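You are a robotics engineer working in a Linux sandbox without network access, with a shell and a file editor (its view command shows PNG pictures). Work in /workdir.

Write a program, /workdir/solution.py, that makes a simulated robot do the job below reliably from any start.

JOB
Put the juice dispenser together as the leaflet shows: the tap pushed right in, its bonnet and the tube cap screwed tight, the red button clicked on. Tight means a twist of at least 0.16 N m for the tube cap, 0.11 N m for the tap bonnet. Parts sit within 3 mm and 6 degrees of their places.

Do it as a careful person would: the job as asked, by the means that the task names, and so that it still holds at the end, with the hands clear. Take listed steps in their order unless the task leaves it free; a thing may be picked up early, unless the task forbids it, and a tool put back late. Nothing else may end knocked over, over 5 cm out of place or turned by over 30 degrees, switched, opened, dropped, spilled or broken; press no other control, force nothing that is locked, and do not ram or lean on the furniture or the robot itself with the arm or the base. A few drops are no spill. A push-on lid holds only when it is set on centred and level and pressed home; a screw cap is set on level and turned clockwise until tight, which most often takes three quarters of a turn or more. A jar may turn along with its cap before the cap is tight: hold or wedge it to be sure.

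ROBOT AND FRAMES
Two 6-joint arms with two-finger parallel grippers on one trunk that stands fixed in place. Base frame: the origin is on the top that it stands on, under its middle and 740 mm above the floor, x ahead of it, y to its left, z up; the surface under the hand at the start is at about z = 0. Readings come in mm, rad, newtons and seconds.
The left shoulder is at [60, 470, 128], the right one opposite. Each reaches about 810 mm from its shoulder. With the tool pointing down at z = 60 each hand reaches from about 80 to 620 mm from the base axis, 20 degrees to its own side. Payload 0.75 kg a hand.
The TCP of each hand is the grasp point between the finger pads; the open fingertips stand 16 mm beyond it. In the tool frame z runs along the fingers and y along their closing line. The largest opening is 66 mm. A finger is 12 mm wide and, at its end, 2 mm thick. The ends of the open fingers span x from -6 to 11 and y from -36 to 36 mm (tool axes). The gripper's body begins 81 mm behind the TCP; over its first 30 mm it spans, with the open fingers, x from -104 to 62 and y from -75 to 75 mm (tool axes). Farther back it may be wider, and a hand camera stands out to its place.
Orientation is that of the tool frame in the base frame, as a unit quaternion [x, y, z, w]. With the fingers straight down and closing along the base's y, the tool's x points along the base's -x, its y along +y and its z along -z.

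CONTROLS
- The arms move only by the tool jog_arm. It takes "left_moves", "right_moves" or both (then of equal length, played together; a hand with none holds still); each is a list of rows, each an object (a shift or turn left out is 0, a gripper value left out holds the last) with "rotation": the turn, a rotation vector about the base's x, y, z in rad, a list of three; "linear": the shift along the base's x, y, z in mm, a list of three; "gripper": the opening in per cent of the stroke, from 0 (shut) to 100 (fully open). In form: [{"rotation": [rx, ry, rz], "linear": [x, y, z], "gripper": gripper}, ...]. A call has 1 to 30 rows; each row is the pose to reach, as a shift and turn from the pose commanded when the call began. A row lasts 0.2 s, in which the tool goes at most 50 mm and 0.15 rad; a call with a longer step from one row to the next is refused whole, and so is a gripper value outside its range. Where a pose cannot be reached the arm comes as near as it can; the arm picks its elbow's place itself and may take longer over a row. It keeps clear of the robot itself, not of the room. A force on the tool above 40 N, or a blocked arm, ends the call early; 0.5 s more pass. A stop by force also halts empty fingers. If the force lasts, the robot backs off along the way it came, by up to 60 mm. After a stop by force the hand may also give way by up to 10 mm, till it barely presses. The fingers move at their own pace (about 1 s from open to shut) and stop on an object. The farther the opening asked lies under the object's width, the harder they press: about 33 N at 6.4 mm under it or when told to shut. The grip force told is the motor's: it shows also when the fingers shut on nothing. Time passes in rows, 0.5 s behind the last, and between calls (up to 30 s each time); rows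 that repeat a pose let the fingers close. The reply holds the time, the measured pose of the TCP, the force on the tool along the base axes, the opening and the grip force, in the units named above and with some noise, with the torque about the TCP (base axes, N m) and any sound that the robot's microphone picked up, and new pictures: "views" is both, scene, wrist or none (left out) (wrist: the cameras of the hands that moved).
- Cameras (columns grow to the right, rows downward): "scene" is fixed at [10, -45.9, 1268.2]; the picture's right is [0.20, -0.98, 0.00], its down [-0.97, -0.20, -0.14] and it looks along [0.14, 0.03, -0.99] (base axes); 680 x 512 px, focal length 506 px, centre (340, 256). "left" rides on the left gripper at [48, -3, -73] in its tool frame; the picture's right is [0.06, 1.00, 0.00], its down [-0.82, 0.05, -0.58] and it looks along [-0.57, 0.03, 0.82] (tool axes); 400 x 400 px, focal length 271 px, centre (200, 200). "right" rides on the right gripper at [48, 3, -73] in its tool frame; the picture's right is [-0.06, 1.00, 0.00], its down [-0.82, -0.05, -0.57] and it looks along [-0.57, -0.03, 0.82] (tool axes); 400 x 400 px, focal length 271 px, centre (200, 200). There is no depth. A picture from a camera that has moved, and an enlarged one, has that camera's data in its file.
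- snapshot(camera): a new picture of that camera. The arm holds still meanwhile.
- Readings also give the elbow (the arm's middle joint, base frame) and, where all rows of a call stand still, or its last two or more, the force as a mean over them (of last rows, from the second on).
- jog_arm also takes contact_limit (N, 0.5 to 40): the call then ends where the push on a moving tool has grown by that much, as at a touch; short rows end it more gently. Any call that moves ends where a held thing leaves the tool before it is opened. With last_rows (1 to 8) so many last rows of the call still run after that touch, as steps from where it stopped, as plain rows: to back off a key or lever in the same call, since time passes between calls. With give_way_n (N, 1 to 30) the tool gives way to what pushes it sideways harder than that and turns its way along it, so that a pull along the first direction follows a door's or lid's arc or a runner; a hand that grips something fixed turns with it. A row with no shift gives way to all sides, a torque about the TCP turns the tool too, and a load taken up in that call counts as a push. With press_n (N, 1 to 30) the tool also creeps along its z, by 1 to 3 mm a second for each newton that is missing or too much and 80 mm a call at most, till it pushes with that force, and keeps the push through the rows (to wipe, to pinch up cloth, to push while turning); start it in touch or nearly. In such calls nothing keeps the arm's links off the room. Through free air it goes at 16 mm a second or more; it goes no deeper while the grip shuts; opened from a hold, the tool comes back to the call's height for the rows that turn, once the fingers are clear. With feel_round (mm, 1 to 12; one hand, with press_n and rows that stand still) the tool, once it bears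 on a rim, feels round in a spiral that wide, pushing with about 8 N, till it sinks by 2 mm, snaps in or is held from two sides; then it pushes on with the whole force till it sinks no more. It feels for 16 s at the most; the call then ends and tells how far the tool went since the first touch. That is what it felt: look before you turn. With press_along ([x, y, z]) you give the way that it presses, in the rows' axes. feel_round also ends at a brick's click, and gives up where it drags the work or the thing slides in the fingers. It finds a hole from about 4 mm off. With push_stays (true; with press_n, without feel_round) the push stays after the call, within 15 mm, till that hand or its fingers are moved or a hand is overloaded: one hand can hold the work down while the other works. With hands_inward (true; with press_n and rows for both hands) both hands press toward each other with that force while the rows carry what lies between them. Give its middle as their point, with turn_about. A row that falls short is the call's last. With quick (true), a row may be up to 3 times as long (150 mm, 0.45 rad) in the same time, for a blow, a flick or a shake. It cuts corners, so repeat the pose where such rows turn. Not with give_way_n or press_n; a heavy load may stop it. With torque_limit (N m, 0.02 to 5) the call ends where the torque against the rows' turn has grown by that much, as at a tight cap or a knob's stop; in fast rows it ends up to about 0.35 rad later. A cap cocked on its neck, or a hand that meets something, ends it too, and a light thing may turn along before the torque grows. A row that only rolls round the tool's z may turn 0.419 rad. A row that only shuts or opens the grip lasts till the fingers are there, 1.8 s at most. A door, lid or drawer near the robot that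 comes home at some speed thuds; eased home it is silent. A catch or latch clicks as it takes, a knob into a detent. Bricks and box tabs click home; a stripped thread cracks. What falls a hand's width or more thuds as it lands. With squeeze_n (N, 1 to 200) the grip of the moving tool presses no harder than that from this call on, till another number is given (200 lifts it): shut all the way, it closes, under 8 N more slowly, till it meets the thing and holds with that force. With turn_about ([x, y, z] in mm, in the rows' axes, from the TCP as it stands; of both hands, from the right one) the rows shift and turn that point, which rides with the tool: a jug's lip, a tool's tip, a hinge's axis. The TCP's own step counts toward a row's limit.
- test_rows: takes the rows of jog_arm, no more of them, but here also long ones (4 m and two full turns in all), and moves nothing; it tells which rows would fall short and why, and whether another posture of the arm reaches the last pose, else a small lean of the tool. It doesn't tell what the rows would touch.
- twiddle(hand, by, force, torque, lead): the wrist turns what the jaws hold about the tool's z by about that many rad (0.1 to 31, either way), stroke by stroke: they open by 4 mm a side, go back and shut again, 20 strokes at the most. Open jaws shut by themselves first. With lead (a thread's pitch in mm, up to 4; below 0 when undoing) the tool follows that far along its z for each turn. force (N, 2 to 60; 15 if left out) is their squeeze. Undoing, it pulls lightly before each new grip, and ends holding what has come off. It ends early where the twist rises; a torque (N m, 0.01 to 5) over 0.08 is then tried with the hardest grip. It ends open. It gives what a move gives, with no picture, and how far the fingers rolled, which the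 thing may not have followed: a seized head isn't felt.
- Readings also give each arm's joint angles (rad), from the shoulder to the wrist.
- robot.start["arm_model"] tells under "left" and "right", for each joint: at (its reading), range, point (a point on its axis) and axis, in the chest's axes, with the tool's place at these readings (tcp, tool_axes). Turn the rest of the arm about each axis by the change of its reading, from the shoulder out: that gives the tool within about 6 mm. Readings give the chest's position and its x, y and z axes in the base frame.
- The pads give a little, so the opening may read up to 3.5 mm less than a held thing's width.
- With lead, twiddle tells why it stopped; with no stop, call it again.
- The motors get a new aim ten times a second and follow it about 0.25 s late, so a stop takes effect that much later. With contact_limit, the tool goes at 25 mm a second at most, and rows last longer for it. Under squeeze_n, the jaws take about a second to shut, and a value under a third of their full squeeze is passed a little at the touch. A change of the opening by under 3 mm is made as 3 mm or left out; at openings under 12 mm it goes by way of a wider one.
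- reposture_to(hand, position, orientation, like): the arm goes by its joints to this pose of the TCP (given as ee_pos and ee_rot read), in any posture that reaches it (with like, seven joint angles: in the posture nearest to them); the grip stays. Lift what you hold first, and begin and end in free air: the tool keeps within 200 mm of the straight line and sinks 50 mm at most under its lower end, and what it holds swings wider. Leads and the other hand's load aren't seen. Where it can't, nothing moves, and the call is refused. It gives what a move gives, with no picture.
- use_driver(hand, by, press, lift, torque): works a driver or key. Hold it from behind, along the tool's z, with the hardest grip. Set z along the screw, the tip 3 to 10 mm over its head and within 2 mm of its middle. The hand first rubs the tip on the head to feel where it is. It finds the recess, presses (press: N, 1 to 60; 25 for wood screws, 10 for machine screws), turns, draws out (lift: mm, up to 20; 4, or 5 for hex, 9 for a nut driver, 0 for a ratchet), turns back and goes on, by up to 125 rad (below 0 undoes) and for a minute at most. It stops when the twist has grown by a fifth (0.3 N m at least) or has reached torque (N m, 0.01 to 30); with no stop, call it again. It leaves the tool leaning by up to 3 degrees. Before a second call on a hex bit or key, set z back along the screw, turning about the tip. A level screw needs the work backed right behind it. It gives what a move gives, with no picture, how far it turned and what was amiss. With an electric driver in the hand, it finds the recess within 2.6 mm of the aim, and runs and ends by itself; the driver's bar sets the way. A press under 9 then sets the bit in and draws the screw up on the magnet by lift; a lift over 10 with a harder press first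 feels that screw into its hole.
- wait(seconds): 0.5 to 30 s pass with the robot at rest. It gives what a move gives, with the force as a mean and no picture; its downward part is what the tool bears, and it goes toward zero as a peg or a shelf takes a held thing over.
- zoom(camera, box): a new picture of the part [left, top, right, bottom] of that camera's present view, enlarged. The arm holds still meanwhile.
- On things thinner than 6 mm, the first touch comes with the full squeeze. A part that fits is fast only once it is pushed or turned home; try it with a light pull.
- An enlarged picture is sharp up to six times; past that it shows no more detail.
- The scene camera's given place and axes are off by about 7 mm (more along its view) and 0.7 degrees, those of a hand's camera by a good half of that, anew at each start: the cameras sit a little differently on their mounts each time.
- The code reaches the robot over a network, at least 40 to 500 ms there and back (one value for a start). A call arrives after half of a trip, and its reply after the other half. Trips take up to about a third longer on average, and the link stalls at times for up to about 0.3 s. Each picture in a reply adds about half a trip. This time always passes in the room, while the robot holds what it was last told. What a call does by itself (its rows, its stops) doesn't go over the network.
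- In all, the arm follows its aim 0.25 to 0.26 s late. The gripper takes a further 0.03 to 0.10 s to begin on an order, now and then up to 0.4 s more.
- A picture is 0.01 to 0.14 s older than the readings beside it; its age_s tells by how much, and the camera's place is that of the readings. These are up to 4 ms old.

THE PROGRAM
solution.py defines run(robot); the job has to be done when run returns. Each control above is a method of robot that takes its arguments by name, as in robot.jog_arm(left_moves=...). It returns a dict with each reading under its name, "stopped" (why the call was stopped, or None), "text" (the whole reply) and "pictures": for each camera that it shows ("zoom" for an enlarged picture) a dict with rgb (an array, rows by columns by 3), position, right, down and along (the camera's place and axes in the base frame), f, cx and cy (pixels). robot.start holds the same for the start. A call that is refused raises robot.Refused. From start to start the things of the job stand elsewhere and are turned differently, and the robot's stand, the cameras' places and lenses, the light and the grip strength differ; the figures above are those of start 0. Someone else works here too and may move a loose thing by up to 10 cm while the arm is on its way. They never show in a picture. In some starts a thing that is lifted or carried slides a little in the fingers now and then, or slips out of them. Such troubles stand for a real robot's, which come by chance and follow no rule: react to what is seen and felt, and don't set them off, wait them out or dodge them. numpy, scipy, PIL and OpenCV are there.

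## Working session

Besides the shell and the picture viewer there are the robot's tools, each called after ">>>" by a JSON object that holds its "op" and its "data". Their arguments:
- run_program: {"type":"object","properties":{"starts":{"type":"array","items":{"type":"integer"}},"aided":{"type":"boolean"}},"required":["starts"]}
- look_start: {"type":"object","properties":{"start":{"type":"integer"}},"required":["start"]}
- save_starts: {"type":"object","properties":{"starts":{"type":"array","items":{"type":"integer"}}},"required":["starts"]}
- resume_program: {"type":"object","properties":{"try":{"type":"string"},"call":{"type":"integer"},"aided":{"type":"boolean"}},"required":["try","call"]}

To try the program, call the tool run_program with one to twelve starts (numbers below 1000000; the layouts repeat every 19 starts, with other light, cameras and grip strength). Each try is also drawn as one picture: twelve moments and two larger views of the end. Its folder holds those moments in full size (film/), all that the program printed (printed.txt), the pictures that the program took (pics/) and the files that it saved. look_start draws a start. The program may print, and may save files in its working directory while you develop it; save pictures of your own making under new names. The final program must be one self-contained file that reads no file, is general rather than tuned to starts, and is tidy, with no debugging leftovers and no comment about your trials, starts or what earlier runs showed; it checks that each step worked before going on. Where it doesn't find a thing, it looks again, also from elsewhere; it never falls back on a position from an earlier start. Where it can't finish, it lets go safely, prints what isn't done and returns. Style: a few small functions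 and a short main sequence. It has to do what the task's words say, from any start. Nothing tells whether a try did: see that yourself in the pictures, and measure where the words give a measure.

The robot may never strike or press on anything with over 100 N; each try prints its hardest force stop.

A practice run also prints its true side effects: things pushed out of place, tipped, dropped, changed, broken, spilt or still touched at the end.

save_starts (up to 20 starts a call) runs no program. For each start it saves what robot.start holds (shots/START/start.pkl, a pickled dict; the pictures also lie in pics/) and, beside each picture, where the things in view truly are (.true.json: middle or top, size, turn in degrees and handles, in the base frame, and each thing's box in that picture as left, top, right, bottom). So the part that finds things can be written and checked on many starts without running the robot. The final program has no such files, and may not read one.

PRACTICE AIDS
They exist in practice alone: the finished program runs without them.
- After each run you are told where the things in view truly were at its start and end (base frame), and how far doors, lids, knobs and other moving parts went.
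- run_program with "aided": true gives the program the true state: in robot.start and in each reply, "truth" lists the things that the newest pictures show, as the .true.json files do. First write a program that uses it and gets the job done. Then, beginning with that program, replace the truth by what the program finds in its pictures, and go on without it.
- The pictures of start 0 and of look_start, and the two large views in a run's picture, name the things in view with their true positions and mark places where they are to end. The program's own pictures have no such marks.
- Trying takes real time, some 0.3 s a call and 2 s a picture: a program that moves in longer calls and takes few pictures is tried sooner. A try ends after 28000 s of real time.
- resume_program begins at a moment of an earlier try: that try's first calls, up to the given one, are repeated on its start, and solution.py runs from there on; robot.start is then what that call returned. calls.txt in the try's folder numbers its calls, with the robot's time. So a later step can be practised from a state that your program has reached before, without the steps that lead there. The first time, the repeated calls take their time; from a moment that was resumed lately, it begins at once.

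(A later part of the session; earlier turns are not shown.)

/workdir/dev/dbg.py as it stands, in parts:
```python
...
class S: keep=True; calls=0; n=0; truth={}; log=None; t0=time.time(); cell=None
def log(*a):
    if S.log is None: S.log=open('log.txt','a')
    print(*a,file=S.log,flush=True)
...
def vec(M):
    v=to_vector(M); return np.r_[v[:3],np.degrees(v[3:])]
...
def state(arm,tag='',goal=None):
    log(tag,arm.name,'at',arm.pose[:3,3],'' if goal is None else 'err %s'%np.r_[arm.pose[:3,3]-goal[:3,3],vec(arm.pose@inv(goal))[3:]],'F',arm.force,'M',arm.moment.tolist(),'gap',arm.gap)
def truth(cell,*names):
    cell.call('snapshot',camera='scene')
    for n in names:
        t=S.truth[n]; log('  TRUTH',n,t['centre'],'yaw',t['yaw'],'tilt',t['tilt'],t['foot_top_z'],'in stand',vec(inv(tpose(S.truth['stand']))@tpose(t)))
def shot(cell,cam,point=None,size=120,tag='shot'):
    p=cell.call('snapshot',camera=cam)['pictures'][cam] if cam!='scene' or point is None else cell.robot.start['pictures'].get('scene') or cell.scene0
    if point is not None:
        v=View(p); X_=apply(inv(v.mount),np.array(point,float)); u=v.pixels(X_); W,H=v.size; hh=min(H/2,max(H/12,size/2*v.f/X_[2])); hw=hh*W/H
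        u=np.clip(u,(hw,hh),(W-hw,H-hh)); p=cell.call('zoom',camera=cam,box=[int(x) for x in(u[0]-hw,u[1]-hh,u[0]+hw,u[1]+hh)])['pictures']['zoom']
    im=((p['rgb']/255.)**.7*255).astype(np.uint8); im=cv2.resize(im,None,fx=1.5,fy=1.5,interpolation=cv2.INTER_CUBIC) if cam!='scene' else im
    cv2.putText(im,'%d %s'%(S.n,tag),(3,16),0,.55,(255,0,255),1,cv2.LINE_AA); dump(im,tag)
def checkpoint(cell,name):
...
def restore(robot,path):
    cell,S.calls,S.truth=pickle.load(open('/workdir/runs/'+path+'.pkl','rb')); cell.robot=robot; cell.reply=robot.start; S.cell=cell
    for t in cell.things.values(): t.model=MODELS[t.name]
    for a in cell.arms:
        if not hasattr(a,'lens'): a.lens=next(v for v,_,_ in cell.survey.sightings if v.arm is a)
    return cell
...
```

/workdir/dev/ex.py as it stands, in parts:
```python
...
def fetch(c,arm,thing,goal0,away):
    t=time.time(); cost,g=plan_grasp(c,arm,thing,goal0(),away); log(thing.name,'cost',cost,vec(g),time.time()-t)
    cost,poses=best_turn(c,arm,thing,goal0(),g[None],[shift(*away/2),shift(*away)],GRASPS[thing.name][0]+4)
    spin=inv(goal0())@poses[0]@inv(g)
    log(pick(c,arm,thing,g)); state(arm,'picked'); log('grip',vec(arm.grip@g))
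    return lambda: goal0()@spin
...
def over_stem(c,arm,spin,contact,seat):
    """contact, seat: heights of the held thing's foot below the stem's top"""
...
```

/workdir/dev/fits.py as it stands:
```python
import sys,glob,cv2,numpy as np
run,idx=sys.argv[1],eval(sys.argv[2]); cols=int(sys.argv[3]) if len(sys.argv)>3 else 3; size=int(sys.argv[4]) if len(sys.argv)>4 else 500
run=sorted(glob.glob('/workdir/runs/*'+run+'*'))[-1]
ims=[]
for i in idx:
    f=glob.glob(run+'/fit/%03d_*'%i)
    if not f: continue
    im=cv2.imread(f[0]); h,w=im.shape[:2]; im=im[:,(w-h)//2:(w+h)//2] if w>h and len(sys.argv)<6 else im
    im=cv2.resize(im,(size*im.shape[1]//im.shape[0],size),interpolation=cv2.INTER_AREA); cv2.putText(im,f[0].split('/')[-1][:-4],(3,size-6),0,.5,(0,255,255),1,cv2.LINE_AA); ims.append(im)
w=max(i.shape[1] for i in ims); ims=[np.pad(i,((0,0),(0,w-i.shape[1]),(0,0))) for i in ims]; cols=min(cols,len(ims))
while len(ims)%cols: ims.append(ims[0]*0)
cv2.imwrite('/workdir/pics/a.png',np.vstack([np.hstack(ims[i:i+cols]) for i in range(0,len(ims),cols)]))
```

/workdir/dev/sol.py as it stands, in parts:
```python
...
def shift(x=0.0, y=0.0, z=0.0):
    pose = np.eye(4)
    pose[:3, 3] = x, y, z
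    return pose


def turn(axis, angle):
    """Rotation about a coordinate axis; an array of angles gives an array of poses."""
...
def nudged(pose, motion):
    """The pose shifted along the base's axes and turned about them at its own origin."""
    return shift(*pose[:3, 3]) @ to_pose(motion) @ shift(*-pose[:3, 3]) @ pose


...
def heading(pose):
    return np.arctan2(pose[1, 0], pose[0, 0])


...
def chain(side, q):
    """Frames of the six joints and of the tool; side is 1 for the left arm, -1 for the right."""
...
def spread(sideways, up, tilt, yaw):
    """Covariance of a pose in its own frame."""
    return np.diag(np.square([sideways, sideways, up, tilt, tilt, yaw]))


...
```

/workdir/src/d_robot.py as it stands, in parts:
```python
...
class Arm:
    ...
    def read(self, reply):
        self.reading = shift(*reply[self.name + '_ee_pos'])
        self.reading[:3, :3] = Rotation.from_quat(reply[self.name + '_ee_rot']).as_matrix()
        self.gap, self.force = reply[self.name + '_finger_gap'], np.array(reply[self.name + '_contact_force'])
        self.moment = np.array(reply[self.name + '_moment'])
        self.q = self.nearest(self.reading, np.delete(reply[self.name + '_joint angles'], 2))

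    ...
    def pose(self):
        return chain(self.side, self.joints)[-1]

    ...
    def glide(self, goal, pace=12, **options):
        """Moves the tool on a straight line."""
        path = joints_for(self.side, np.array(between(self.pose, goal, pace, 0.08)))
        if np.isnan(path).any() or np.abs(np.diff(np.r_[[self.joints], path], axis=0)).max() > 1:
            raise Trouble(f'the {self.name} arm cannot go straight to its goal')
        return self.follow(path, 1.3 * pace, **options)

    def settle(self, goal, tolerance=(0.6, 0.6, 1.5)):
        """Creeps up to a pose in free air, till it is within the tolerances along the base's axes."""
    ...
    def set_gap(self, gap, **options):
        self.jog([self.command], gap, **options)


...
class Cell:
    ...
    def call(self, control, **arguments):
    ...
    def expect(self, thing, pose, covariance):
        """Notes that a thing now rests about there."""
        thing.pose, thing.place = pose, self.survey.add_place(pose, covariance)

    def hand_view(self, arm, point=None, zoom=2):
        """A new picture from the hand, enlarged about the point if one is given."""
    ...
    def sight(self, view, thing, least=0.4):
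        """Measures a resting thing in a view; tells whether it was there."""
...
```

View /workdir/pics/b.png

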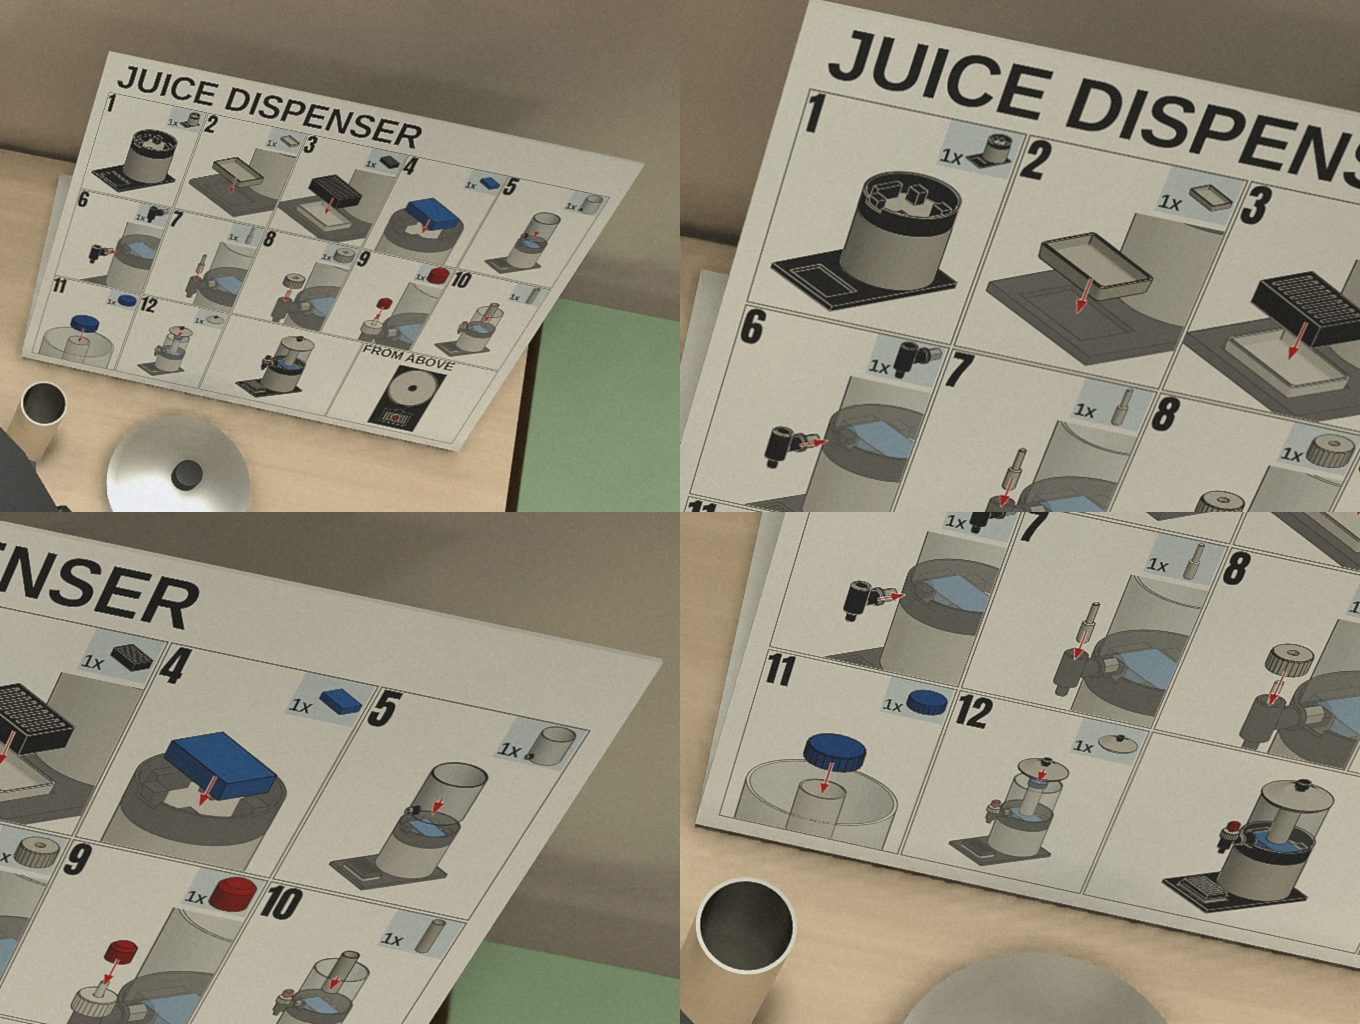

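```bash
cd /workdir; cat > solution.py <<'E'
import sys; sys.path.insert(0,'/workdir/dev')
from ex import *
def tr(c):
    c.call('snapshot',camera='right'); t=S.truth; return 'bonnet %s yaw %s tilt %s | tap %s yaw %s tilt %s'%(t['bonnet']['centre'],t['bonnet']['yaw'],t['bonnet']['tilt'],t['tap']['centre'],t['tap']['yaw'],t['tap']['tilt'])
def run(robot):
    c=restore(robot,'043_start16/boset'); T=c.things; st=T['stand']; tap=T['tap']; tank=T['tank']; L,R=c.arms; pl=T['plunger']; bo=T['bonnet']
    R.jog([nudged(R.command,np.r_[0,0,-2,0,0,0])]*2); state(R,'lower'); log(tr(c)); log(S.truth['bonnet'])
    R.held=None
    for k in range(4):
        r=c.call('twiddle',hand='right',by=2.5,force=15,torque=0.16,lead=1.5); log(r['text'][:1500]); state(R,'after'); log(np.degrees(R.q)); log(tr(c))
    log(S.truth['bonnet'])
E
```

```text
(no output)
```

>>> {"op": "resume_program", "data": {"try": "runs/043_start16", "call": 400, "aided": true}}

```text
start 16: the program ran to its end; ended at 804 s after 10 calls; force stops 0; side effects: jd tank is still touched; picture: runs/046_start16/film.png
truly, at the start (base frame, mm): dispenser stand middle [215.0, -18.0, 74.0], turned -103.0 degrees; drip pan middle [481.0, 12.0, 8.0], turned -77.0 degrees; drip grid middle [195.0, 154.0, 11.0], turned 150.0 degrees; cooling block middle [174.0, 347.0, 11.0], turned -171.0 degrees; juice tank middle [375.0, 314.0, 60.0], turned -27.0 degrees; tap body middle [367.0, -488.0, 12.0], turned 29.0 degrees; valve plunger middle [135.0, -342.0, 35.0], turned -112.0 degrees; ice tube middle [467.0, -103.0, 60.0], turned -118.0 degrees; tank lid middle [360.0, -320.0, 24.0], turned -101.0 degrees; tap bonnet middle [168.0, -184.0, 8.0], turned 80.0 degrees; tap button middle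 [185.0, -425.0, 8.0], turned -87.0 degrees; tube cap middle [336.0, -194.0, 8.0], turned -1.0 degrees; tap holder middle [167.0, -317.0, 14.0], turned -112.0 degrees; leaflet middle [565.0, -388.0, 133.0], turned -90.0 degrees
truly, at the end (base frame, mm): dispenser stand middle [215.0, -19.0, 74.0], turned -103.0 degrees; drip pan middle [141.0, 0.0, 14.0], turned -103.0 degrees; drip grid middle [141.0, -1.0, 21.0], turned 77.0 degrees; cooling block middle [259.0, -29.0, 123.0], turned -103.0 degrees; juice tank middle [248.0, -28.0, 195.0], turned -101.0 degrees; tap body middle [159.0, -10.0, 150.0], turned -101.0 degrees; valve plunger middle [136.0, -6.0, 173.0], turned 170.0 degrees; ice tube middle [467.0, -103.0, 60.0], turned -118.0 degrees; tank lid middle [360.0, -320.0, 24.0], turned -101.0 degrees; tap bonnet middle [137.0, -6.0, 177.0], turned 161.0 degrees; tap button middle [185.0, -425.0, 8.0], turned -87.0 degrees; tube cap middle [336.0, -194.0, 8.0], turned -1.0 degrees; tap holder middle [167.0, -316.0, 14.0], turned -112.0 degrees
```

```bash
cd /workdir; cat runs/046_start16/log.txt | grep -v '^left_\|^chest\|^truth' | cut -c1-420
```

```text
lower right at [141.   -6.1 191. ]  F [1.1 7.8 8.8] M [-0.34, 0.02, -0.01] gap 31.0
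bonnet [139.0, -4.0, 180.0] yaw 1.0 tilt 1 | tap [161.0, -8.0, 151.0] yaw -102.0 tilt 1
{'name': 'tap bonnet', 'centre': [139.0, -4.0, 180.0], 'size': [33.0, 33.0, 16.0], 'yaw': 1.0, 'tilt': 1, 'foot_top_z': [172.0, 189.0]}
  #403 t=691 twiddle {'hand': 'right', 'by': 2.5, 'force': 15, 'torque': 0.16, 'lead': 1.5} STOP: None | fingers rolled: 2.496 / strokes: 3
time_s: 691.4
right_ee_pos: [133.6, -6.1, 194.1]
right_ee_rot: [0.442, 0.897, 0.011, 0.0]
right_contact_force: [0.1, -3.8, -3.8]
right_mean force: [-0.56, -4.2, -3.71]
right_moment: [0.17, 0.04, 0.05]
right_finger_gap: 66.0
right_gripper_force: 0.0
right_joint angles: [1.415, 0.377, 0.0, 1.164, -0.005, 1.58, 2.332]
right_elbow: [86.1, -306.1, 385.0]
fingers rolled: 2.496
strokes: 3
after right at [139.1  -6.5 193.9]  F [ 0.1 -3.8 -3.8] M [0.17, 0.04, 0.05] gap 66.0
[ 81.1  21.6  66.8  -0.4  90.4 133.6]
bonnet [139.0, -6.0, 179.0] yaw -135.0 tilt 1 | tap [161.0, -10.0, 150.0] yaw -101.0 tilt 1
  #405 t=726 twiddle {'hand': 'right', 'by': 2.5, 'force': 15, 'torque': 0.16, 'lead': 1.5} STOP: None | fingers rolled: 2.496 / strokes: 3
time_s: 726.0
right_ee_pos: [131.9, -7.0, 190.5]
right_ee_rot: [0.129, 0.992, 0.007, 0.008]
right_contact_force: [-0.9, -2.8, -2.2]
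right_mean force: [-0.12, -1.7, -1.36]
right_moment: [0.17, -0.05, 0.01]
right_finger_gap: 48.6
right_gripper_force: 0.1
right_joint angles: [1.422, 0.377, 0.0, 1.176, -0.014, 1.574, 1.681]
right_elbow: [83.9, -306.1, 385.0]
fingers rolled: 2.496
strokes: 3
after right at [137.4  -7.3 190.4]  F [-0.9 -2.8 -2.2] M [0.17, -0.05, 0.01] gap 48.6
[81.6 21.6 67.4 -0.9 90.2 96.4]
bonnet [138.0, -5.0, 178.0] yaw 85.0 tilt 2 | tap [160.0, -9.0, 150.0] yaw -102.0 tilt 2
  #407 t=776 twiddle {'hand': 'right', 'by': 2.5, 'force': 15, 'torque': 0.16, 'lead': 1.5} STOP: None | fingers rolled: 2.496 / strokes: 3
time_s: 776.3
right_ee_pos: [133.7, -5.0, 185.2]
right_ee_rot: [0.309, 0.951, 0.006, 0.002]
right_contact_force: [0.8, 3.6, 0.0]
right_mean force: [0.26, 3.94, 0.0]
right_moment: [0.09, -0.04, 0.02]
right_finger_gap: 66.0
right_gripper_force: 0.0
right_joint angles: [1.415, 0.387, 0.0, 1.178, -0.005, 1.564, 2.044]
right_elbow: [86.0, -304.0, 382.8]
fingers rolled: 2.496
strokes: 3
after right at [139.2  -5.4 185. ]  F [0.8 3.6 0. ] M [0.09, -0.04, 0.02] gap 66.0
[ 81.1  22.2  67.5  -0.3  89.7 117.1]
bonnet [139.0, -5.0, 178.0] yaw -58.0 tilt 1 | tap [161.0, -10.0, 150.0] yaw -101.0 tilt 1
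  #409 t=803 twiddle {'hand': 'right', 'by': 2.5, 'force': 15, 'torque': 0.16, 'lead': 1.5} STOP: None | fingers rolled: 2.496 / strokes: 3
time_s: 803.0
right_ee_pos: [133.3, -6.5, 178.2]
right_ee_rot: [0.504, 0.864, 0.004, 0.0]
right_contact_force: [-0.6, 0.2, -1.1]
right_mean force: [-0.07, 0.22, -0.67]
right_moment: [-0.03, -0.06, 0.02]
right_finger_gap: 48.3
right_gripper_force: 0.1
right_joint angles: [1.415, 0.386, 0.0, 1.204, -0.002, 1.545, 2.471]
right_elbow: [86.0, -303.9, 384.0]
fingers rolled: 2.496
strokes: 3
after right at [138.8  -6.9 178. ]  F [-0.6  0.2 -1.1] M [-0.03, -0.06, 0.02] gap 48.3
[ 81.1  22.1  69.1  -0.2  88.5 141.6]
bonnet [137.0, -6.0, 177.0] yaw 161.0 tilt 2 | tap [159.0, -10.0, 150.0] yaw -101.0 tilt 2
{'name': 'tap bonnet', 'centre': [137.0, -6.0, 177.0], 'size': [33.0, 33.0, 16.0], 'yaw': 161.0, 'tilt': 2, 'foot_top_z': [168.0, 185.0]}
```

```bash
cd /workdir; cat > solution.py <<'E'
import sys; sys.path.insert(0,'/workdir/dev')
from ex import *
def tr(c):
    c.call('snapshot',camera='right'); t=S.truth; return 'bonnet %s %s yaw %s tilt %s | tap %s yaw %s tilt %s'%(t['bonnet']['centre'],t['bonnet']['foot_top_z'],t['bonnet']['yaw'],t['bonnet']['tilt'],t['tap']['centre'],t['tap']['yaw'],t['tap']['tilt'])
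def run(robot):
    c=restore(robot,'043_start16/boset'); T=c.things; st=T['stand']; tap=T['tap']; tank=T['tank']; L,R=c.arms; pl=T['plunger']; bo=T['bonnet']
    P0=R.pose; R.held=None; S.calls=410
    for a in c.arms: a.read(robot.start)
    R.command=chain(-1,R.q+R.sag)[-1]; R.set_gap(42)
    P=P0.copy(); P[:3,3]=(139,-7,188.5)
    for stroke in range(8):
        R.glide(P); R.settle(P,(1,1,1)); R.set_gap(0); state(R,'grip'); base=R.command
        for k in range(1,6):
            s=R.jog([base@turn(Z,.2*k)]*3); log('%d %d'%(stroke,k),R.pose[:3,3],'yaw %.1f lag %.1f'%(np.degrees(heading(R.pose)),vec(R.command@inv(R.reading))[5]),'F',R.force,'M',R.moment.tolist(),s)
            if abs(R.moment[2])>.3: break
        log(tr(c)); tight=abs(R.moment[2])>.3
        R.set_gap(41); state(R,'open'); log(tr(c))
        if tight: break
    checkpoint(c,'tight'); shot(c,'right',tag='end')
E
```

```text
(no output)
```

>>> {"op": "resume_program", "data": {"try": "runs/046_start16", "call": 410, "aided": true}}

```text
start 16: the program ran to its end; ended at 969 s after 112 calls; force stops 0; side effects: none; picture: runs/047_start16/film.png
truly, at the start (base frame, mm): dispenser stand middle [215.0, -18.0, 74.0], turned -103.0 degrees; drip pan middle [481.0, 12.0, 8.0], turned -77.0 degrees; drip grid middle [195.0, 154.0, 11.0], turned 150.0 degrees; cooling block middle [174.0, 347.0, 11.0], turned -171.0 degrees; juice tank middle [375.0, 314.0, 60.0], turned -27.0 degrees; tap body middle [367.0, -488.0, 12.0], turned 29.0 degrees; valve plunger middle [135.0, -342.0, 35.0], turned -112.0 degrees; ice tube middle [467.0, -103.0, 60.0], turned -118.0 degrees; tank lid middle [360.0, -320.0, 24.0], turned -101.0 degrees; tap bonnet middle [168.0, -184.0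, 8.0], turned 80.0 degrees; tap button middle [185.0, -425.0, 8.0], turned -87.0 degrees; tube cap middle [336.0, -194.0, 8.0], turned -1.0 degrees; tap holder middle [167.0, -317.0, 14.0], turned -112.0 degrees; leaflet middle [565.0, -388.0, 133.0], turned -90.0 degrees
truly, at the end (base frame, mm): dispenser stand middle [215.0, -19.0, 74.0], turned -103.0 degrees; drip pan middle [141.0, 0.0, 14.0], turned -103.0 degrees; drip grid middle [141.0, -1.0, 21.0], turned 77.0 degrees; cooling block middle [259.0, -29.0, 123.0], turned -103.0 degrees; juice tank middle [248.0, -28.0, 195.0], turned -102.0 degrees; tap body middle [161.0, -9.0, 150.0], turned -102.0 degrees; valve plunger middle [138.0, -5.0, 173.0], turned 168.0 degrees; ice tube middle [467.0, -103.0, 60.0], turned -118.0 degrees; tank lid middle [360.0, -320.0, 24.0], turned -101.0 degrees; tap bonnet middle [139.0, -4.0, 174.0], turned 76.0 degrees; tap button middle [185.0, -425.0, 8.0], turned -87.0 degrees; tube cap middle [336.0, -194.0, 8.0], turned -1.0 degrees; tap holder middle [167.0, -316.0, 14.0], turned -112.0 degrees
checkpoint tight 521
```

```bash
cd /workdir; cat runs/047_start16/log.txt | grep -v '^left_\|^chest\|^truth' | cut -c1-220
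```

```text
grip right at [139.1  -7.1 187.6]  F [1.  5.4 0. ] M [0.24, 0.07, 0.04] gap 31.8
0 1 [139.1  -7.3 187.7] yaw -173.9 lag 0.1 F [ 1.1 11.2  1.5] M [-0.15, 0.07, 0.02] None
0 2 [139.   -7.8 188.1] yaw 174.9 lag -0.3 F [ 1.6 10.9  3. ] M [-0.15, -0.07, 0.05] None
0 3 [139.   -8.  188.2] yaw 163.3 lag -0.1 F [1.4 7.4 1.4] M [0.09, 0.09, 0.02] None
0 4 [139.   -8.3 188.4] yaw 151.6 lag 0.1 F [0.7 6.5 0.8] M [0.07, 0.1, 0.01] None
0 5 [138.7  -8.9 188.3] yaw 140.1 lag 0.3 F [0.9 3.2 0.3] M [0.16, 0.13, 0.07] None
bonnet [137.0, -7.0, 177.0] [169.0, 186.0] yaw 104.0 tilt 2 | tap [159.0, -10.0, 151.0] yaw -101.0 tilt 2
open right at [138.6  -8.9 188.3]  F [ 2.3  3.3 -1.5] M [0.17, 0.06, 0.01] gap 40.8
bonnet [136.0, -6.0, 177.0] [168.0, 185.0] yaw 103.0 tilt 2 | tap [159.0, -10.0, 150.0] yaw -101.0 tilt 2
grip right at [140.6  -6.8 187.6]  F [-0.3 -0.9  0.3] M [-0.18, 0.08, 0.0] gap 31.9
1 1 [140.9  -6.6 188. ] yaw -173.8 lag 0.1 F [-0.4 -3.  -0.3] M [-0.14, 0.13, 0.06] None
1 2 [140.9  -6.6 188. ] yaw 174.8 lag 0.0 F [ 0.4 -1.4  0.5] M [-0.07, -0.02, 0.04] None
1 3 [140.3  -5.3 188.3] yaw 163.3 lag 0.1 F [1.1 6.1 4.1] M [-0.31, 0.12, 0.03] None
1 4 [140.2  -5.2 188.2] yaw 152.3 lag -0.4 F [0.4 5.7 4.8] M [-0.21, 0.01, 0.06] None
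1 5 [139.8  -5.1 188. ] yaw 140.5 lag -0.1 F [0.8 6.2 4.3] M [-0.17, 0.04, 0.04] None
bonnet [136.0, -2.0, 177.0] [168.0, 186.0] yaw 46.0 tilt 2 | tap [158.0, -6.0, 151.0] yaw -103.0 tilt 2
open right at [139.8  -5.2 188. ]  F [-0.1 -3.  -1.5] M [0.17, -0.05, 0.03] gap 40.9
bonnet [136.0, -1.0, 176.0] [168.0, 185.0] yaw 47.0 tilt 2 | tap [158.0, -6.0, 150.0] yaw -103.0 tilt 2
grip right at [138.8  -6.  190.1]  F [0.  3.1 4.6] M [-0.15, -0.08, -0.03] gap 31.8
2 1 [138.7  -5.9 189.6] yaw -173.4 lag -0.3 F [1.1 5.6 6.1] M [-0.22, 0.03, 0.01] None
2 2 [138.6  -6.  189. ] yaw 175.0 lag -0.2 F [1.2 5.6 6.9] M [-0.25, 0.05, 0.03] None
2 3 [138.6  -5.3 187.9] yaw 163.7 lag -0.2 F [0.1 3.4 6. ] M [-0.1, 0.06, 0.03] None
2 4 [138.4  -5.1 187.4] yaw 152.2 lag -0.2 F [-0.6  7.6  8.5] M [-0.14, 0.04, 0.01] None
2 5 [138.5  -5.5 187.3] yaw 140.6 lag -0.1 F [-0.1  7.5 10. ] M [-0.19, 0.06, 0.0] None
bonnet [136.0, -2.0, 174.0] [165.0, 183.0] yaw -9.0 tilt 4 | tap [159.0, -8.0, 149.0] yaw -103.0 tilt 4
open right at [138.4  -5.5 187.3]  F [-0.7 -2.2 -1.4] M [0.18, -0.01, 0.01] gap 40.8
bonnet [137.0, -3.0, 176.0] [167.0, 184.0] yaw -9.0 tilt 2 | tap [159.0, -8.0, 150.0] yaw -103.0 tilt 2
grip right at [139.2  -6.7 188.2]  F [-2.  -8.7 -0.7] M [0.2, -0.04, 0.0] gap 31.6
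3 1 [139.3  -5.5 188.3] yaw -173.4 lag -0.3 F [ 0.4 -3.1  0.1] M [-0.04, 0.02, 0.02] None
3 2 [139.3  -5.5 188.3] yaw 174.9 lag -0.1 F [ 0.6 -1.1  0.1] M [-0.06, 0.06, 0.04] None
3 3 [139.3  -5.5 188.3] yaw 163.4 lag -0.0 F [-0.6 -4.5 -0.4] M [0.12, 0.04, 0.02] None
3 4 [139.6  -4.4 187.9] yaw 152.0 lag -0.1 F [-0.6 -3.3  0.8] M [0.04, 0.0, 0.05] None
3 5 [139.7  -4.4 188. ] yaw 140.6 lag -0.2 F [0.3 1.1 0.9] M [0.0, 0.06, 0.06] None
bonnet [138.0, -2.0, 176.0] [167.0, 185.0] yaw -65.0 tilt 2 | tap [160.0, -7.0, 150.0] yaw -104.0 tilt 2
open right at [139.7  -4.4 188. ]  F [0.2 1.7 1.2] M [-0.04, 0.02, 0.03] gap 40.6
bonnet [138.0, -2.0, 175.0] [167.0, 184.0] yaw -64.0 tilt 2 | tap [160.0, -7.0, 150.0] yaw -103.0 tilt 2
grip right at [139.9  -7.3 189.4]  F [-0.5 -0.4  0.7] M [-0.12, 0.02, -0.01] gap 31.0
4 1 [140.1  -5.5 189.7] yaw -173.1 lag -0.3 F [1.2 7.8 2.2] M [-0.21, -0.04, 0.03] None
4 2 [140.2  -5.  189.6] yaw 175.2 lag -0.1 F [1.5 3.4 0.4] M [0.08, 0.04, 0.06] None
4 3 [140.1  -4.8 189.6] yaw 163.8 lag -0.2 F [0.7 7.4 0.9] M [-0.15, 0.02, 0.03] None
4 4 [140.1  -4.7 189.3] yaw 152.3 lag -0.2 F [0.9 7.7 2.8] M [-0.17, -0.03, 0.03] None
4 5 [140.   -4.6 189.2] yaw 140.6 lag 0.1 F [1.9 9.7 1.8] M [-0.22, 0.01, 0.06] None
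bonnet [139.0, -3.0, 176.0] [167.0, 185.0] yaw -116.0 tilt 3 | tap [161.0, -6.0, 151.0] yaw -104.0 tilt 3
open right at [140.   -4.6 189.2]  F [ 0.7 -2.4 -1.5] M [0.16, -0.04, 0.02] gap 41.1
bonnet [138.0, -2.0, 175.0] [167.0, 184.0] yaw -116.0 tilt 2 | tap [161.0, -7.0, 150.0] yaw -103.0 tilt 2
grip right at [138.6  -7.5 187.9]  F [1.3 6.1 2.1] M [0.03, 0.0, -0.01] gap 31.5
5 1 [138.5  -6.2 188.1] yaw -173.2 lag -0.3 F [ 2.1 10.6  2.1] M [-0.15, 0.07, 0.04] None
5 2 [138.5  -6.2 188.1] yaw 175.2 lag -0.1 F [ 1.4 10.1  0.8] M [-0.14, 0.01, 0.05] None
5 3 [138.6  -6.4 188.4] yaw 163.7 lag -0.1 F [ 1.2 11.5  2.2] M [-0.13, 0.12, 0.05] None
5 4 [139.4  -6.6 188.1] yaw 152.0 lag 0.1 F [1.5 7.8 0.6] M [-0.04, 0.13, 0.02] None
5 5 [139.4  -6.8 188.2] yaw 140.8 lag -0.1 F [0.6 3.  0.5] M [0.16, 0.05, 0.04] None
bonnet [139.0, -6.0, 176.0] [167.0, 185.0] yaw -171.0 tilt 3 | tap [161.0, -9.0, 151.0] yaw -102.0 tilt 3
open right at [140.2  -7.1 189.3]  F [0.9 8.1 1.3] M [-0.12, 0.05, -0.01] gap 41.5
bonnet [139.0, -5.0, 175.0] [166.0, 184.0] yaw -170.0 tilt 2 | tap [161.0, -10.0, 150.0] yaw -102.0 tilt 2
grip right at [138.6  -6.8 188.6]  F [ 0.2 -0.3 -0.1] M [-0.1, 0.02, 0.05] gap 31.2
6 1 [138.6  -6.6 188.7] yaw -173.3 lag -0.1 F [-0.2 -1.5 -0.7] M [-0.04, 0.08, 0.04] None
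6 2 [138.7  -6.3 188.7] yaw 175.4 lag -0.2 F [-1.1 -4.9 -0.5] M [0.2, 0.0, 0.05] None
6 3 [138.7  -6.3 188.7] yaw 163.9 lag -0.2 F [-0.3 -2.6  0.3] M [0.04, 0.0, 0.0] None
6 4 [138.8  -5.4 188.5] yaw 152.6 lag -0.3 F [-1.4 -1.3  0.4] M [0.15, 0.01, 0.06] None
6 5 [139.   -5.4 188.5] yaw 141.0 lag -0.2 F [0.6 3.2 1.6] M [-0.16, 0.04, 0.01] None
bonnet [139.0, -4.0, 175.0] [167.0, 184.0] yaw 132.0 tilt 1 | tap [161.0, -9.0, 151.0] yaw -103.0 tilt 1
open right at [139.   -5.4 188.5]  F [0.1 3.4 1.8] M [-0.22, 0.0, 0.0] gap 41.2
bonnet [139.0, -4.0, 175.0] [166.0, 183.0] yaw 132.0 tilt 2 | tap [161.0, -9.0, 150.0] yaw -102.0 tilt 2
grip right at [138.9  -7.4 188.2]  F [-2.2 -8.7 -0.5] M [0.19, -0.03, -0.03] gap 31.3
7 1 [138.8  -7.4 188.2] yaw -173.4 lag -0.1 F [-1.1 -4.5  0.2] M [0.04, 0.03, 0.0] None
7 2 [138.8  -6.4 188.2] yaw 175.4 lag -0.4 F [-1.4 -5.3  0.4] M [0.18, 0.01, 0.02] None
7 3 [138.8  -6.3 188.2] yaw 163.7 lag -0.1 F [-0.6  0.6  0.3] M [-0.14, 0.13, -0.02] None
7 4 [138.7  -5.3 187.6] yaw 152.2 lag -0.1 F [-0.2  0.1  0.5] M [0.09, -0.02, 0.01] None
7 5 [138.9  -5.4 187.6] yaw 141.0 lag -0.3 F [1.8 6.4 2.5] M [-0.15, 0.06, 0.05] None
bonnet [139.0, -4.0, 174.0] [165.0, 183.0] yaw 75.0 tilt 2 | tap [161.0, -9.0, 150.0] yaw -102.0 tilt 2
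open right at [138.9  -5.4 187.6]  F [-0.5 -3.3 -0.9] M [0.16, -0.06, -0.01] gap 41.2
bonnet [139.0, -4.0, 174.0] [166.0, 183.0] yaw 76.0 tilt 2 | tap [161.0, -9.0, 150.0] yaw -102.0 tilt 2
CHECKPOINT tight call 521
```

```bash
cd /workdir; cat > solution.py <<'E'
import sys; sys.path.insert(0,'/workdir/dev')
from ex import *
def tr(c):
    c.call('snapshot',camera='right'); t=S.truth; return 'bonnet %s %s yaw %s tilt %s | tap %s yaw %s tilt %s'%(t['bonnet']['centre'],t['bonnet']['foot_top_z'],t['bonnet']['yaw'],t['bonnet']['tilt'],t['tap']['centre'],t['tap']['yaw'],t['tap']['tilt'])
def run(robot):
    c=restore(robot,'043_start16/boset'); P0=c.right.pose
    c=restore(robot,'047_start16/tight'); T=c.things; st=T['stand']; tap=T['tap']; tank=T['tank']; L,R=c.arms; pl=T['plunger']; bo=T['bonnet']
    P=P0.copy(); P[:3,3]=(139,-7,186.5)
    for stroke in range(8):
        R.glide(P); R.settle(P,(1,1,1)); R.set_gap(0); state(R,'grip'); base=R.command
        for k in range(1,6):
            s=R.jog([base@turn(Z,.2*k)]*3); log('%d %d'%(stroke,k),R.pose[:3,3],'yaw %.1f lag %.1f'%(np.degrees(heading(R.pose)),vec(R.command@inv(R.reading))[5]),'F',R.force,'M',R.moment.tolist(),s)
            if abs(R.moment[2])>.3: break
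        log(tr(c)); tight=abs(R.moment[2])>.3
        R.set_gap(41); state(R,'open'); log(tr(c))
        checkpoint(c,'s%d'%stroke)
        if tight: break
    shot(c,'right',tag='end')
E
```

```text
(no output)
```

>>> {"op": "resume_program", "data": {"try": "runs/047_start16", "call": 521, "aided": true}}

```text
start 16: the program ran to its end; ended at 1030 s after 43 calls; force stops 0; side effects: none; picture: runs/048_start16/film.png
truly, at the start (base frame, mm): dispenser stand middle [215.0, -18.0, 74.0], turned -103.0 degrees; drip pan middle [481.0, 12.0, 8.0], turned -77.0 degrees; drip grid middle [195.0, 154.0, 11.0], turned 150.0 degrees; cooling block middle [174.0, 347.0, 11.0], turned -171.0 degrees; juice tank middle [375.0, 314.0, 60.0], turned -27.0 degrees; tap body middle [367.0, -488.0, 12.0], turned 29.0 degrees; valve plunger middle [135.0, -342.0, 35.0], turned -112.0 degrees; ice tube middle [467.0, -103.0, 60.0], turned -118.0 degrees; tank lid middle [360.0, -320.0, 24.0], turned -101.0 degrees; tap bonnet middle [168.0, -184.0, 8.0], turned 80.0 degrees; tap button middle [185.0, -425.0, 8.0], turned -87.0 degrees; tube cap middle [336.0, -194.0, 8.0], turned -1.0 degrees; tap holder middle [167.0, -317.0, 14.0], turned -112.0 degrees; leaflet middle [565.0, -388.0, 133.0], turned -90.0 degrees
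truly, at the end (base frame, mm): dispenser stand middle [215.0, -19.0, 74.0], turned -103.0 degrees; drip pan middle [141.0, 0.0, 14.0], turned -103.0 degrees; drip grid middle [141.0, -1.0, 21.0], turned 77.0 degrees; cooling block middle [259.0, -29.0, 123.0], turned -103.0 degrees; juice tank middle [248.0, -28.0, 195.0], turned -103.0 degrees; tap body middle [161.0, -8.0, 150.0], turned -103.0 degrees; valve plunger middle [139.0, -3.0, 173.0], turned 177.0 degrees; ice tube middle [467.0, -103.0, 60.0], turned -118.0 degrees; tank lid middle [360.0, -320.0, 24.0], turned -101.0 degrees; tap bonnet middle [139.0, -3.0, 174.0], turned 0.0 degrees; tube cap middle [336.0, -194.0, 8.0], turned -1.0 degrees; tap holder middle [167.0, -316.0, 14.0], turned -112.0 degrees
checkpoint s0 540
checkpoint s1 557
checkpoint s2 563
```

```bash
cd /workdir; cat runs/048_start16/log.txt | grep -v '^left_\|^chest\|^truth\|^open' | cut -c1-220
```

```text
grip right at [138.6  -7.  188.3]  F [1.  1.7 3.2] M [-0.2, 0.04, -0.05] gap 31.6
0 1 [138.7  -6.1 188.2] yaw -173.6 lag -0.1 F [-0.2  2.2  1.9] M [-0.17, 0.13, 0.04] None
0 2 [138.3  -5.4 187.3] yaw 175.1 lag -0.2 F [0.7 5.9 7.1] M [-0.3, 0.01, 0.01] None
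0 3 [138.3  -5.2 187.3] yaw 163.5 lag -0.1 F [0.4 3.  4.4] M [-0.22, 0.08, 0.03] None
0 4 [138.3  -5.  187.3] yaw 152.1 lag -0.2 F [1.2 3.8 3.9] M [-0.21, 0.13, 0.02] None
0 5 [138.4  -4.3 187.3] yaw 141.3 lag -0.7 F [0.9 7.4 5.5] M [-0.2, 0.06, 0.09] None
bonnet [139.0, -3.0, 173.0] [165.0, 182.0] yaw 19.0 tilt 2 | tap [161.0, -8.0, 150.0] yaw -103.0 tilt 2
bonnet [139.0, -4.0, 174.0] [165.0, 183.0] yaw 19.0 tilt 2 | tap [161.0, -9.0, 150.0] yaw -103.0 tilt 2
CHECKPOINT s0 call 540
grip right at [138.2  -7.4 187.3]  F [0.9 2.9 0.4] M [0.08, -0.06, -0.07] gap 31.6
1 1 [137.1  -6.1 187.7] yaw -173.0 lag -0.9 F [1.1 7.2 1.1] M [-0.15, 0.04, 0.15] None
1 2 [136.6  -5.9 187.9] yaw 176.3 lag -1.7 F [0.7 4.8 0.2] M [-0.06, -0.03, 0.2] None
1 3 [136.4  -5.  188.1] yaw 164.9 lag -1.7 F [ 1.  10.3  2.3] M [-0.21, 0.09, 0.24] None
1 4 [135.6  -4.8 188.1] yaw 153.3 lag -1.6 F [0.5 5.9 0.1] M [0.15, 0.12, 0.25] None
1 5 [128.9  -3.6 189.2] yaw 141.0 lag -0.7 F [-1.8  8.2  0.5] M [0.15, 0.09, -0.07] None
bonnet [139.0, -11.0, 176.0] [168.0, 184.0] yaw 7.0 tilt 1 | tap [160.0, -14.0, 151.0] yaw -97.0 tilt 1
bonnet [138.0, -10.0, 174.0] [165.0, 183.0] yaw 5.0 tilt 2 | tap [160.0, -13.0, 150.0] yaw -99.0 tilt 2
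CHECKPOINT s1 call 557
grip right at [139.1  -7.2 186.7]  F [-2.5 -9.5  0.2] M [0.14, -0.03, 0.0] gap 31.0
2 1 [138.6  -4.8 186.8] yaw -170.9 lag -2.4 F [0.2 4.5 2.2] M [-0.14, -0.03, 0.34] None
bonnet [140.0, -2.0, 174.0] [166.0, 183.0] yaw -2.0 tilt 1 | tap [161.0, -7.0, 151.0] yaw -105.0 tilt 1
bonnet [139.0, -3.0, 174.0] [165.0, 183.0] yaw 0.0 tilt 2 | tap [161.0, -8.0, 150.0] yaw -103.0 tilt 2
CHECKPOINT s2 call 563
```

```bash
cd /workdir; cat > solution.py <<'E'
import sys; sys.path.insert(0,'/workdir/dev')
from ex import *
def run(robot):
    c=restore(robot,'048_start16/s2'); T=c.things; st=T['stand']; tap=T['tap']; tank=T['tank']; L,R=c.arms; pl=T['plunger']; bo=T['bonnet']; bu=T['button']
    R.glide(shift(z=50)@R.pose); state(L,'brace'); log('lag',L.command[:3,3]-L.pose[:3,3])
    c.expect(bo,tap.pose@shift(z=10.5),spread(2,1.5,.02,.02))
    v=c.hand_view(R); c.sight(v,bo); c.sight(v,tap); log('bonnet in tap',vec(inv(tap.pose)@bo.pose))
    goal=lambda: tap.pose@shift(z=33)
    g=fetch(c,R,bu,goal,np.array([0,0,50.])); spin=inv(goal())@g()
    checkpoint(c,'bupicked')
    tool=over_stem(c,R,spin,0,-4.5); log('tool',tool and tool(0)[:3,3])
    checkpoint(c,'buset'); shot(c,'right',tag='set')
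E
```

```text
(no output)
```

>>> {"op": "resume_program", "data": {"try": "runs/048_start16", "call": 563, "aided": true}}

```text
start 16: the program ran to its end; ended at 1087 s after 40 calls; force stops 0; side effects: jd button is still touched; picture: runs/049_start16/film.png
truly, at the start (base frame, mm): dispenser stand middle [215.0, -18.0, 74.0], turned -103.0 degrees; drip pan middle [481.0, 12.0, 8.0], turned -77.0 degrees; drip grid middle [195.0, 154.0, 11.0], turned 150.0 degrees; cooling block middle [174.0, 347.0, 11.0], turned -171.0 degrees; juice tank middle [375.0, 314.0, 60.0], turned -27.0 degrees; tap body middle [367.0, -488.0, 12.0], turned 29.0 degrees; valve plunger middle [135.0, -342.0, 35.0], turned -112.0 degrees; ice tube middle [467.0, -103.0, 60.0], turned -118.0 degrees; tank lid middle [360.0, -320.0, 24.0], turned -101.0 degrees; tap bonnet middle [168.0, -184.0, 8.0], turned 80.0 degrees; tap button middle [185.0, -425.0, 8.0], turned -87.0 degrees; tube cap middle [336.0, -194.0, 8.0], turned -1.0 degrees; tap holder middle [167.0, -317.0, 14.0], turned -112.0 degrees; leaflet middle [565.0, -388.0, 133.0], turned -90.0 degrees
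truly, at the end (base frame, mm): dispenser stand middle [215.0, -19.0, 74.0], turned -103.0 degrees; drip pan middle [141.0, 0.0, 14.0], turned -103.0 degrees; drip grid middle [141.0, -1.0, 21.0], turned 77.0 degrees; cooling block middle [259.0, -29.0, 123.0], turned -103.0 degrees; juice tank middle [248.0, -28.0, 195.0], turned -103.0 degrees; tap body middle [161.0, -8.0, 150.0], turned -103.0 degrees; valve plunger middle [139.0, -3.0, 173.0], turned 177.0 degrees; ice tube middle [467.0, -103.0, 60.0], turned -118.0 degrees; tank lid middle [360.0, -320.0, 24.0], turned -101.0 degrees; tap bonnet middle [139.0, -3.0, 174.0], turned 0.0 degrees; tap button middle [139.0, -3.0, 199.0], turned 98.0 degrees; tube cap middle [336.0, -194.0, 8.0], turned -1.0 degrees; tap holder middle [167.0, -316.0, 14.0], turned -112.0 degrees
checkpoint bupicked 576
checkpoint buset 602
```

```bash
cd /workdir; cat runs/049_start16/log.txt | cut -c1-220
```

```text
brace left at [303.2  -7.2 265.6]  F [-4.2  2.3 -0.9] M [-0.1, 0.02, 0.11] gap 0.0
lag [-0.6 -8.   1. ]
  fit 0 right bonnet score 0.57 n 88 surprise 0.5 moved [ 0.6 -0.2  0.4  0.3 -0.2 -0. ] vs truth [   4.6   -2.7   -1.     0.8   -1.5 -102.5]
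  fit 1 right tap score 0.80 n 45 surprise 0.7 moved [ 0.2 -0.3 -0.4 -0.1 -0.  -0. ] vs truth [ 1.3  4.5 -0.7  1.1 -0.   0.6]
bonnet in tap [ 0.4  0.3 11.4  0.4 -0.3 -0.1]
button cost 2.0816916250574287 [ -2.    5.5  17.3 134.2 -94.   28.5] 0.7078924179077148
  fit 2 right button score 0.79 n 53 surprise 0.4 moved [ 2.1  2.  -0.1  0.  -0.   0. ] vs truth [ 3.   2.  -0.1  0.  -0.   0. ]
  fit 3 right button score 0.77 n 60 surprise 0.4 moved [-0.3  0.1 -0.1  0.   0.   0. ] vs truth [ 2.6  2.1 -0.1  0.   0.   0. ]
  fit 4 right button score 0.81 n 49 surprise 0.7 moved [ 0.8 -0.  -0.2 -0.1 -0.2  0.1] vs truth [ 2.   1.7 -0.4  0.6  0.1 -0.1]
True
picked right at [ 196.3 -423.2   56.4]  F [-0.3  0.8 -5. ] M [0.01, -0.19, 0.0] gap 20.2
grip [ 0.3 -0.3  0.5  0.3  0.1 -0.1]
CHECKPOINT bupicked call 576
  fit 5 right button score 0.96 n 68 surprise 0.8 moved [-0.1  0.6 -0.2  2.2  0.8  0. ] vs truth [-2.5 -0.1 -0.2  2.   0.8 -0.5]
brace left at [303.2  -7.2 265.6]  F [-3.3  2.5 -1.7] M [-0.1, 0.01, 0.11] gap 0.0
  fit 6 right tap score 0.66 n 133 surprise 2.8 moved [ 0.1 -2.9 -0.7  0.1 -0.  -0. ] vs truth [ 1.3  1.8 -1.2  1.2 -0.   0.6]
  fit 7 right plunger score 0.74 n 62 surprise 1.8 moved [ 1.1  1.6 -0.1  2.2 -0.8 -0. ] vs truth [-4.6  3.4 -0.9  3.4  1.7 80.5]
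tap [   1.9 -121.4  154.5    0.8   -0.3    0.9] pl [ 0.9  1.3 -6.4  2.2 -0.8 -0. ]
  fit 8 right button score 0.80 n 110 surprise 0.8 moved [-0.3 -0.9  0.  -0.6 -0.2 -0.1] vs truth [-2.8 -1.  -0.1 -0.2  0.  -0.4]
brace left at [303.   -7.3 265.6]  F [-2.8  2.6 -1.2] M [-0.07, 0.07, 0.11] gap 0.0
  fit 9 right tap score 0.68 n 144 surprise 1.8 moved [ 0.4 -1.3 -0.4  0.1 -0.  -0.1] vs truth [ 1.7  2.5 -1.   1.3  0.   0.5]
  fit 10 right plunger score 0.73 n 67 surprise 2.0 moved [ 1.1  1.8 -0.1  2.3 -0.9 -0. ] vs truth [-4.8  3.6 -0.9  3.6  1.8 80.4]
tap [   2.  -121.4  154.5    0.9   -0.3    0.8] pl [ 1.   1.6 -6.4  2.3 -0.9 -0. ]
hover right at [134.3  -7.9 217.8] err [ 0.3  0.3 -0.1  0.1 -0.2 -0.2] F [0.2 0.8 0.6] M [-0.17, -0.04, -0.06] gap 20.2
  TRUTH button [139.0, -2.0, 208.0] yaw 98.0 tilt 1 [200.0, 217.0] in stand [   0.5 -122.2  200.    -0.    -0.  -159. ]
  TRUTH plunger [139.0, -3.0, 173.0] yaw 177.0 tilt 2 [148.0, 198.0] in stand [   1.5 -122.   148.     0.     0.   -80. ]
down right at [134.2  -8.1 207.9] err [ 0.1  0.1 -2.4  0.  -0.   0.1] F [-0.5  3.9  3. ] M [-0.17, -0.05, -0.04] gap 20.2
  TRUTH button [139.0, -3.0, 199.0] yaw 98.0 tilt 1 [190.0, 207.0] in stand [   1.5 -122.   191.    -0.    -0.  -159. ]
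  TRUTH plunger [139.0, -3.0, 173.0] yaw 177.0 tilt 1 [148.0, 198.0] in stand [   1.5 -122.   148.     0.     0.   -80. ]
  TRUTH tap [161.0, -8.0, 150.0] yaw -103.0 tilt 2 [121.0, 179.0] in stand [   1.4 -121.4  154.3    0.     0.     0. ]
tool [134.1  -8.2 214.8]
CHECKPOINT buset call 602
```

```bash
cd /workdir; grep -n 'brace\|near\|lag\|short' runs/043_start16/log.txt | cut -c1-200; python3 dev/fits.py 049 "[0,6,9,11]" 2 600
```

```text
9:brace 1.5403034804777058 13 [-34.2  37.4 131.9  33.6 106.7 -23.3]
10:near left at [304.6  -7.3 273.9] err [-0.  -0.2  6.3 -0.   0.1 -0.2] F [ 7.1 -6.1  1.8] M [0.05, 0.07, -0.2] gap 0.0
11:short -2.745108685184789
12:braced left at [304.6  -6.7 264.9] err [ 0.   0.3 -2.7 -0.9  0.3  0.6] F [ 5.5 -4.  12. ] M [0.13, 0.03, -0.07] gap 0.0
13:lag [-2.1 -8.4  1.8]
17:brace left at [304.5  -6.7 264.9]  F [ 5.5 -4.1 11.5] M None gap 0.0
22:brace left at [304.4  -6.6 264.8]  F [ 6.  -3.6 12.3] M None gap 0.0
34:short -1.6650006840859248
```

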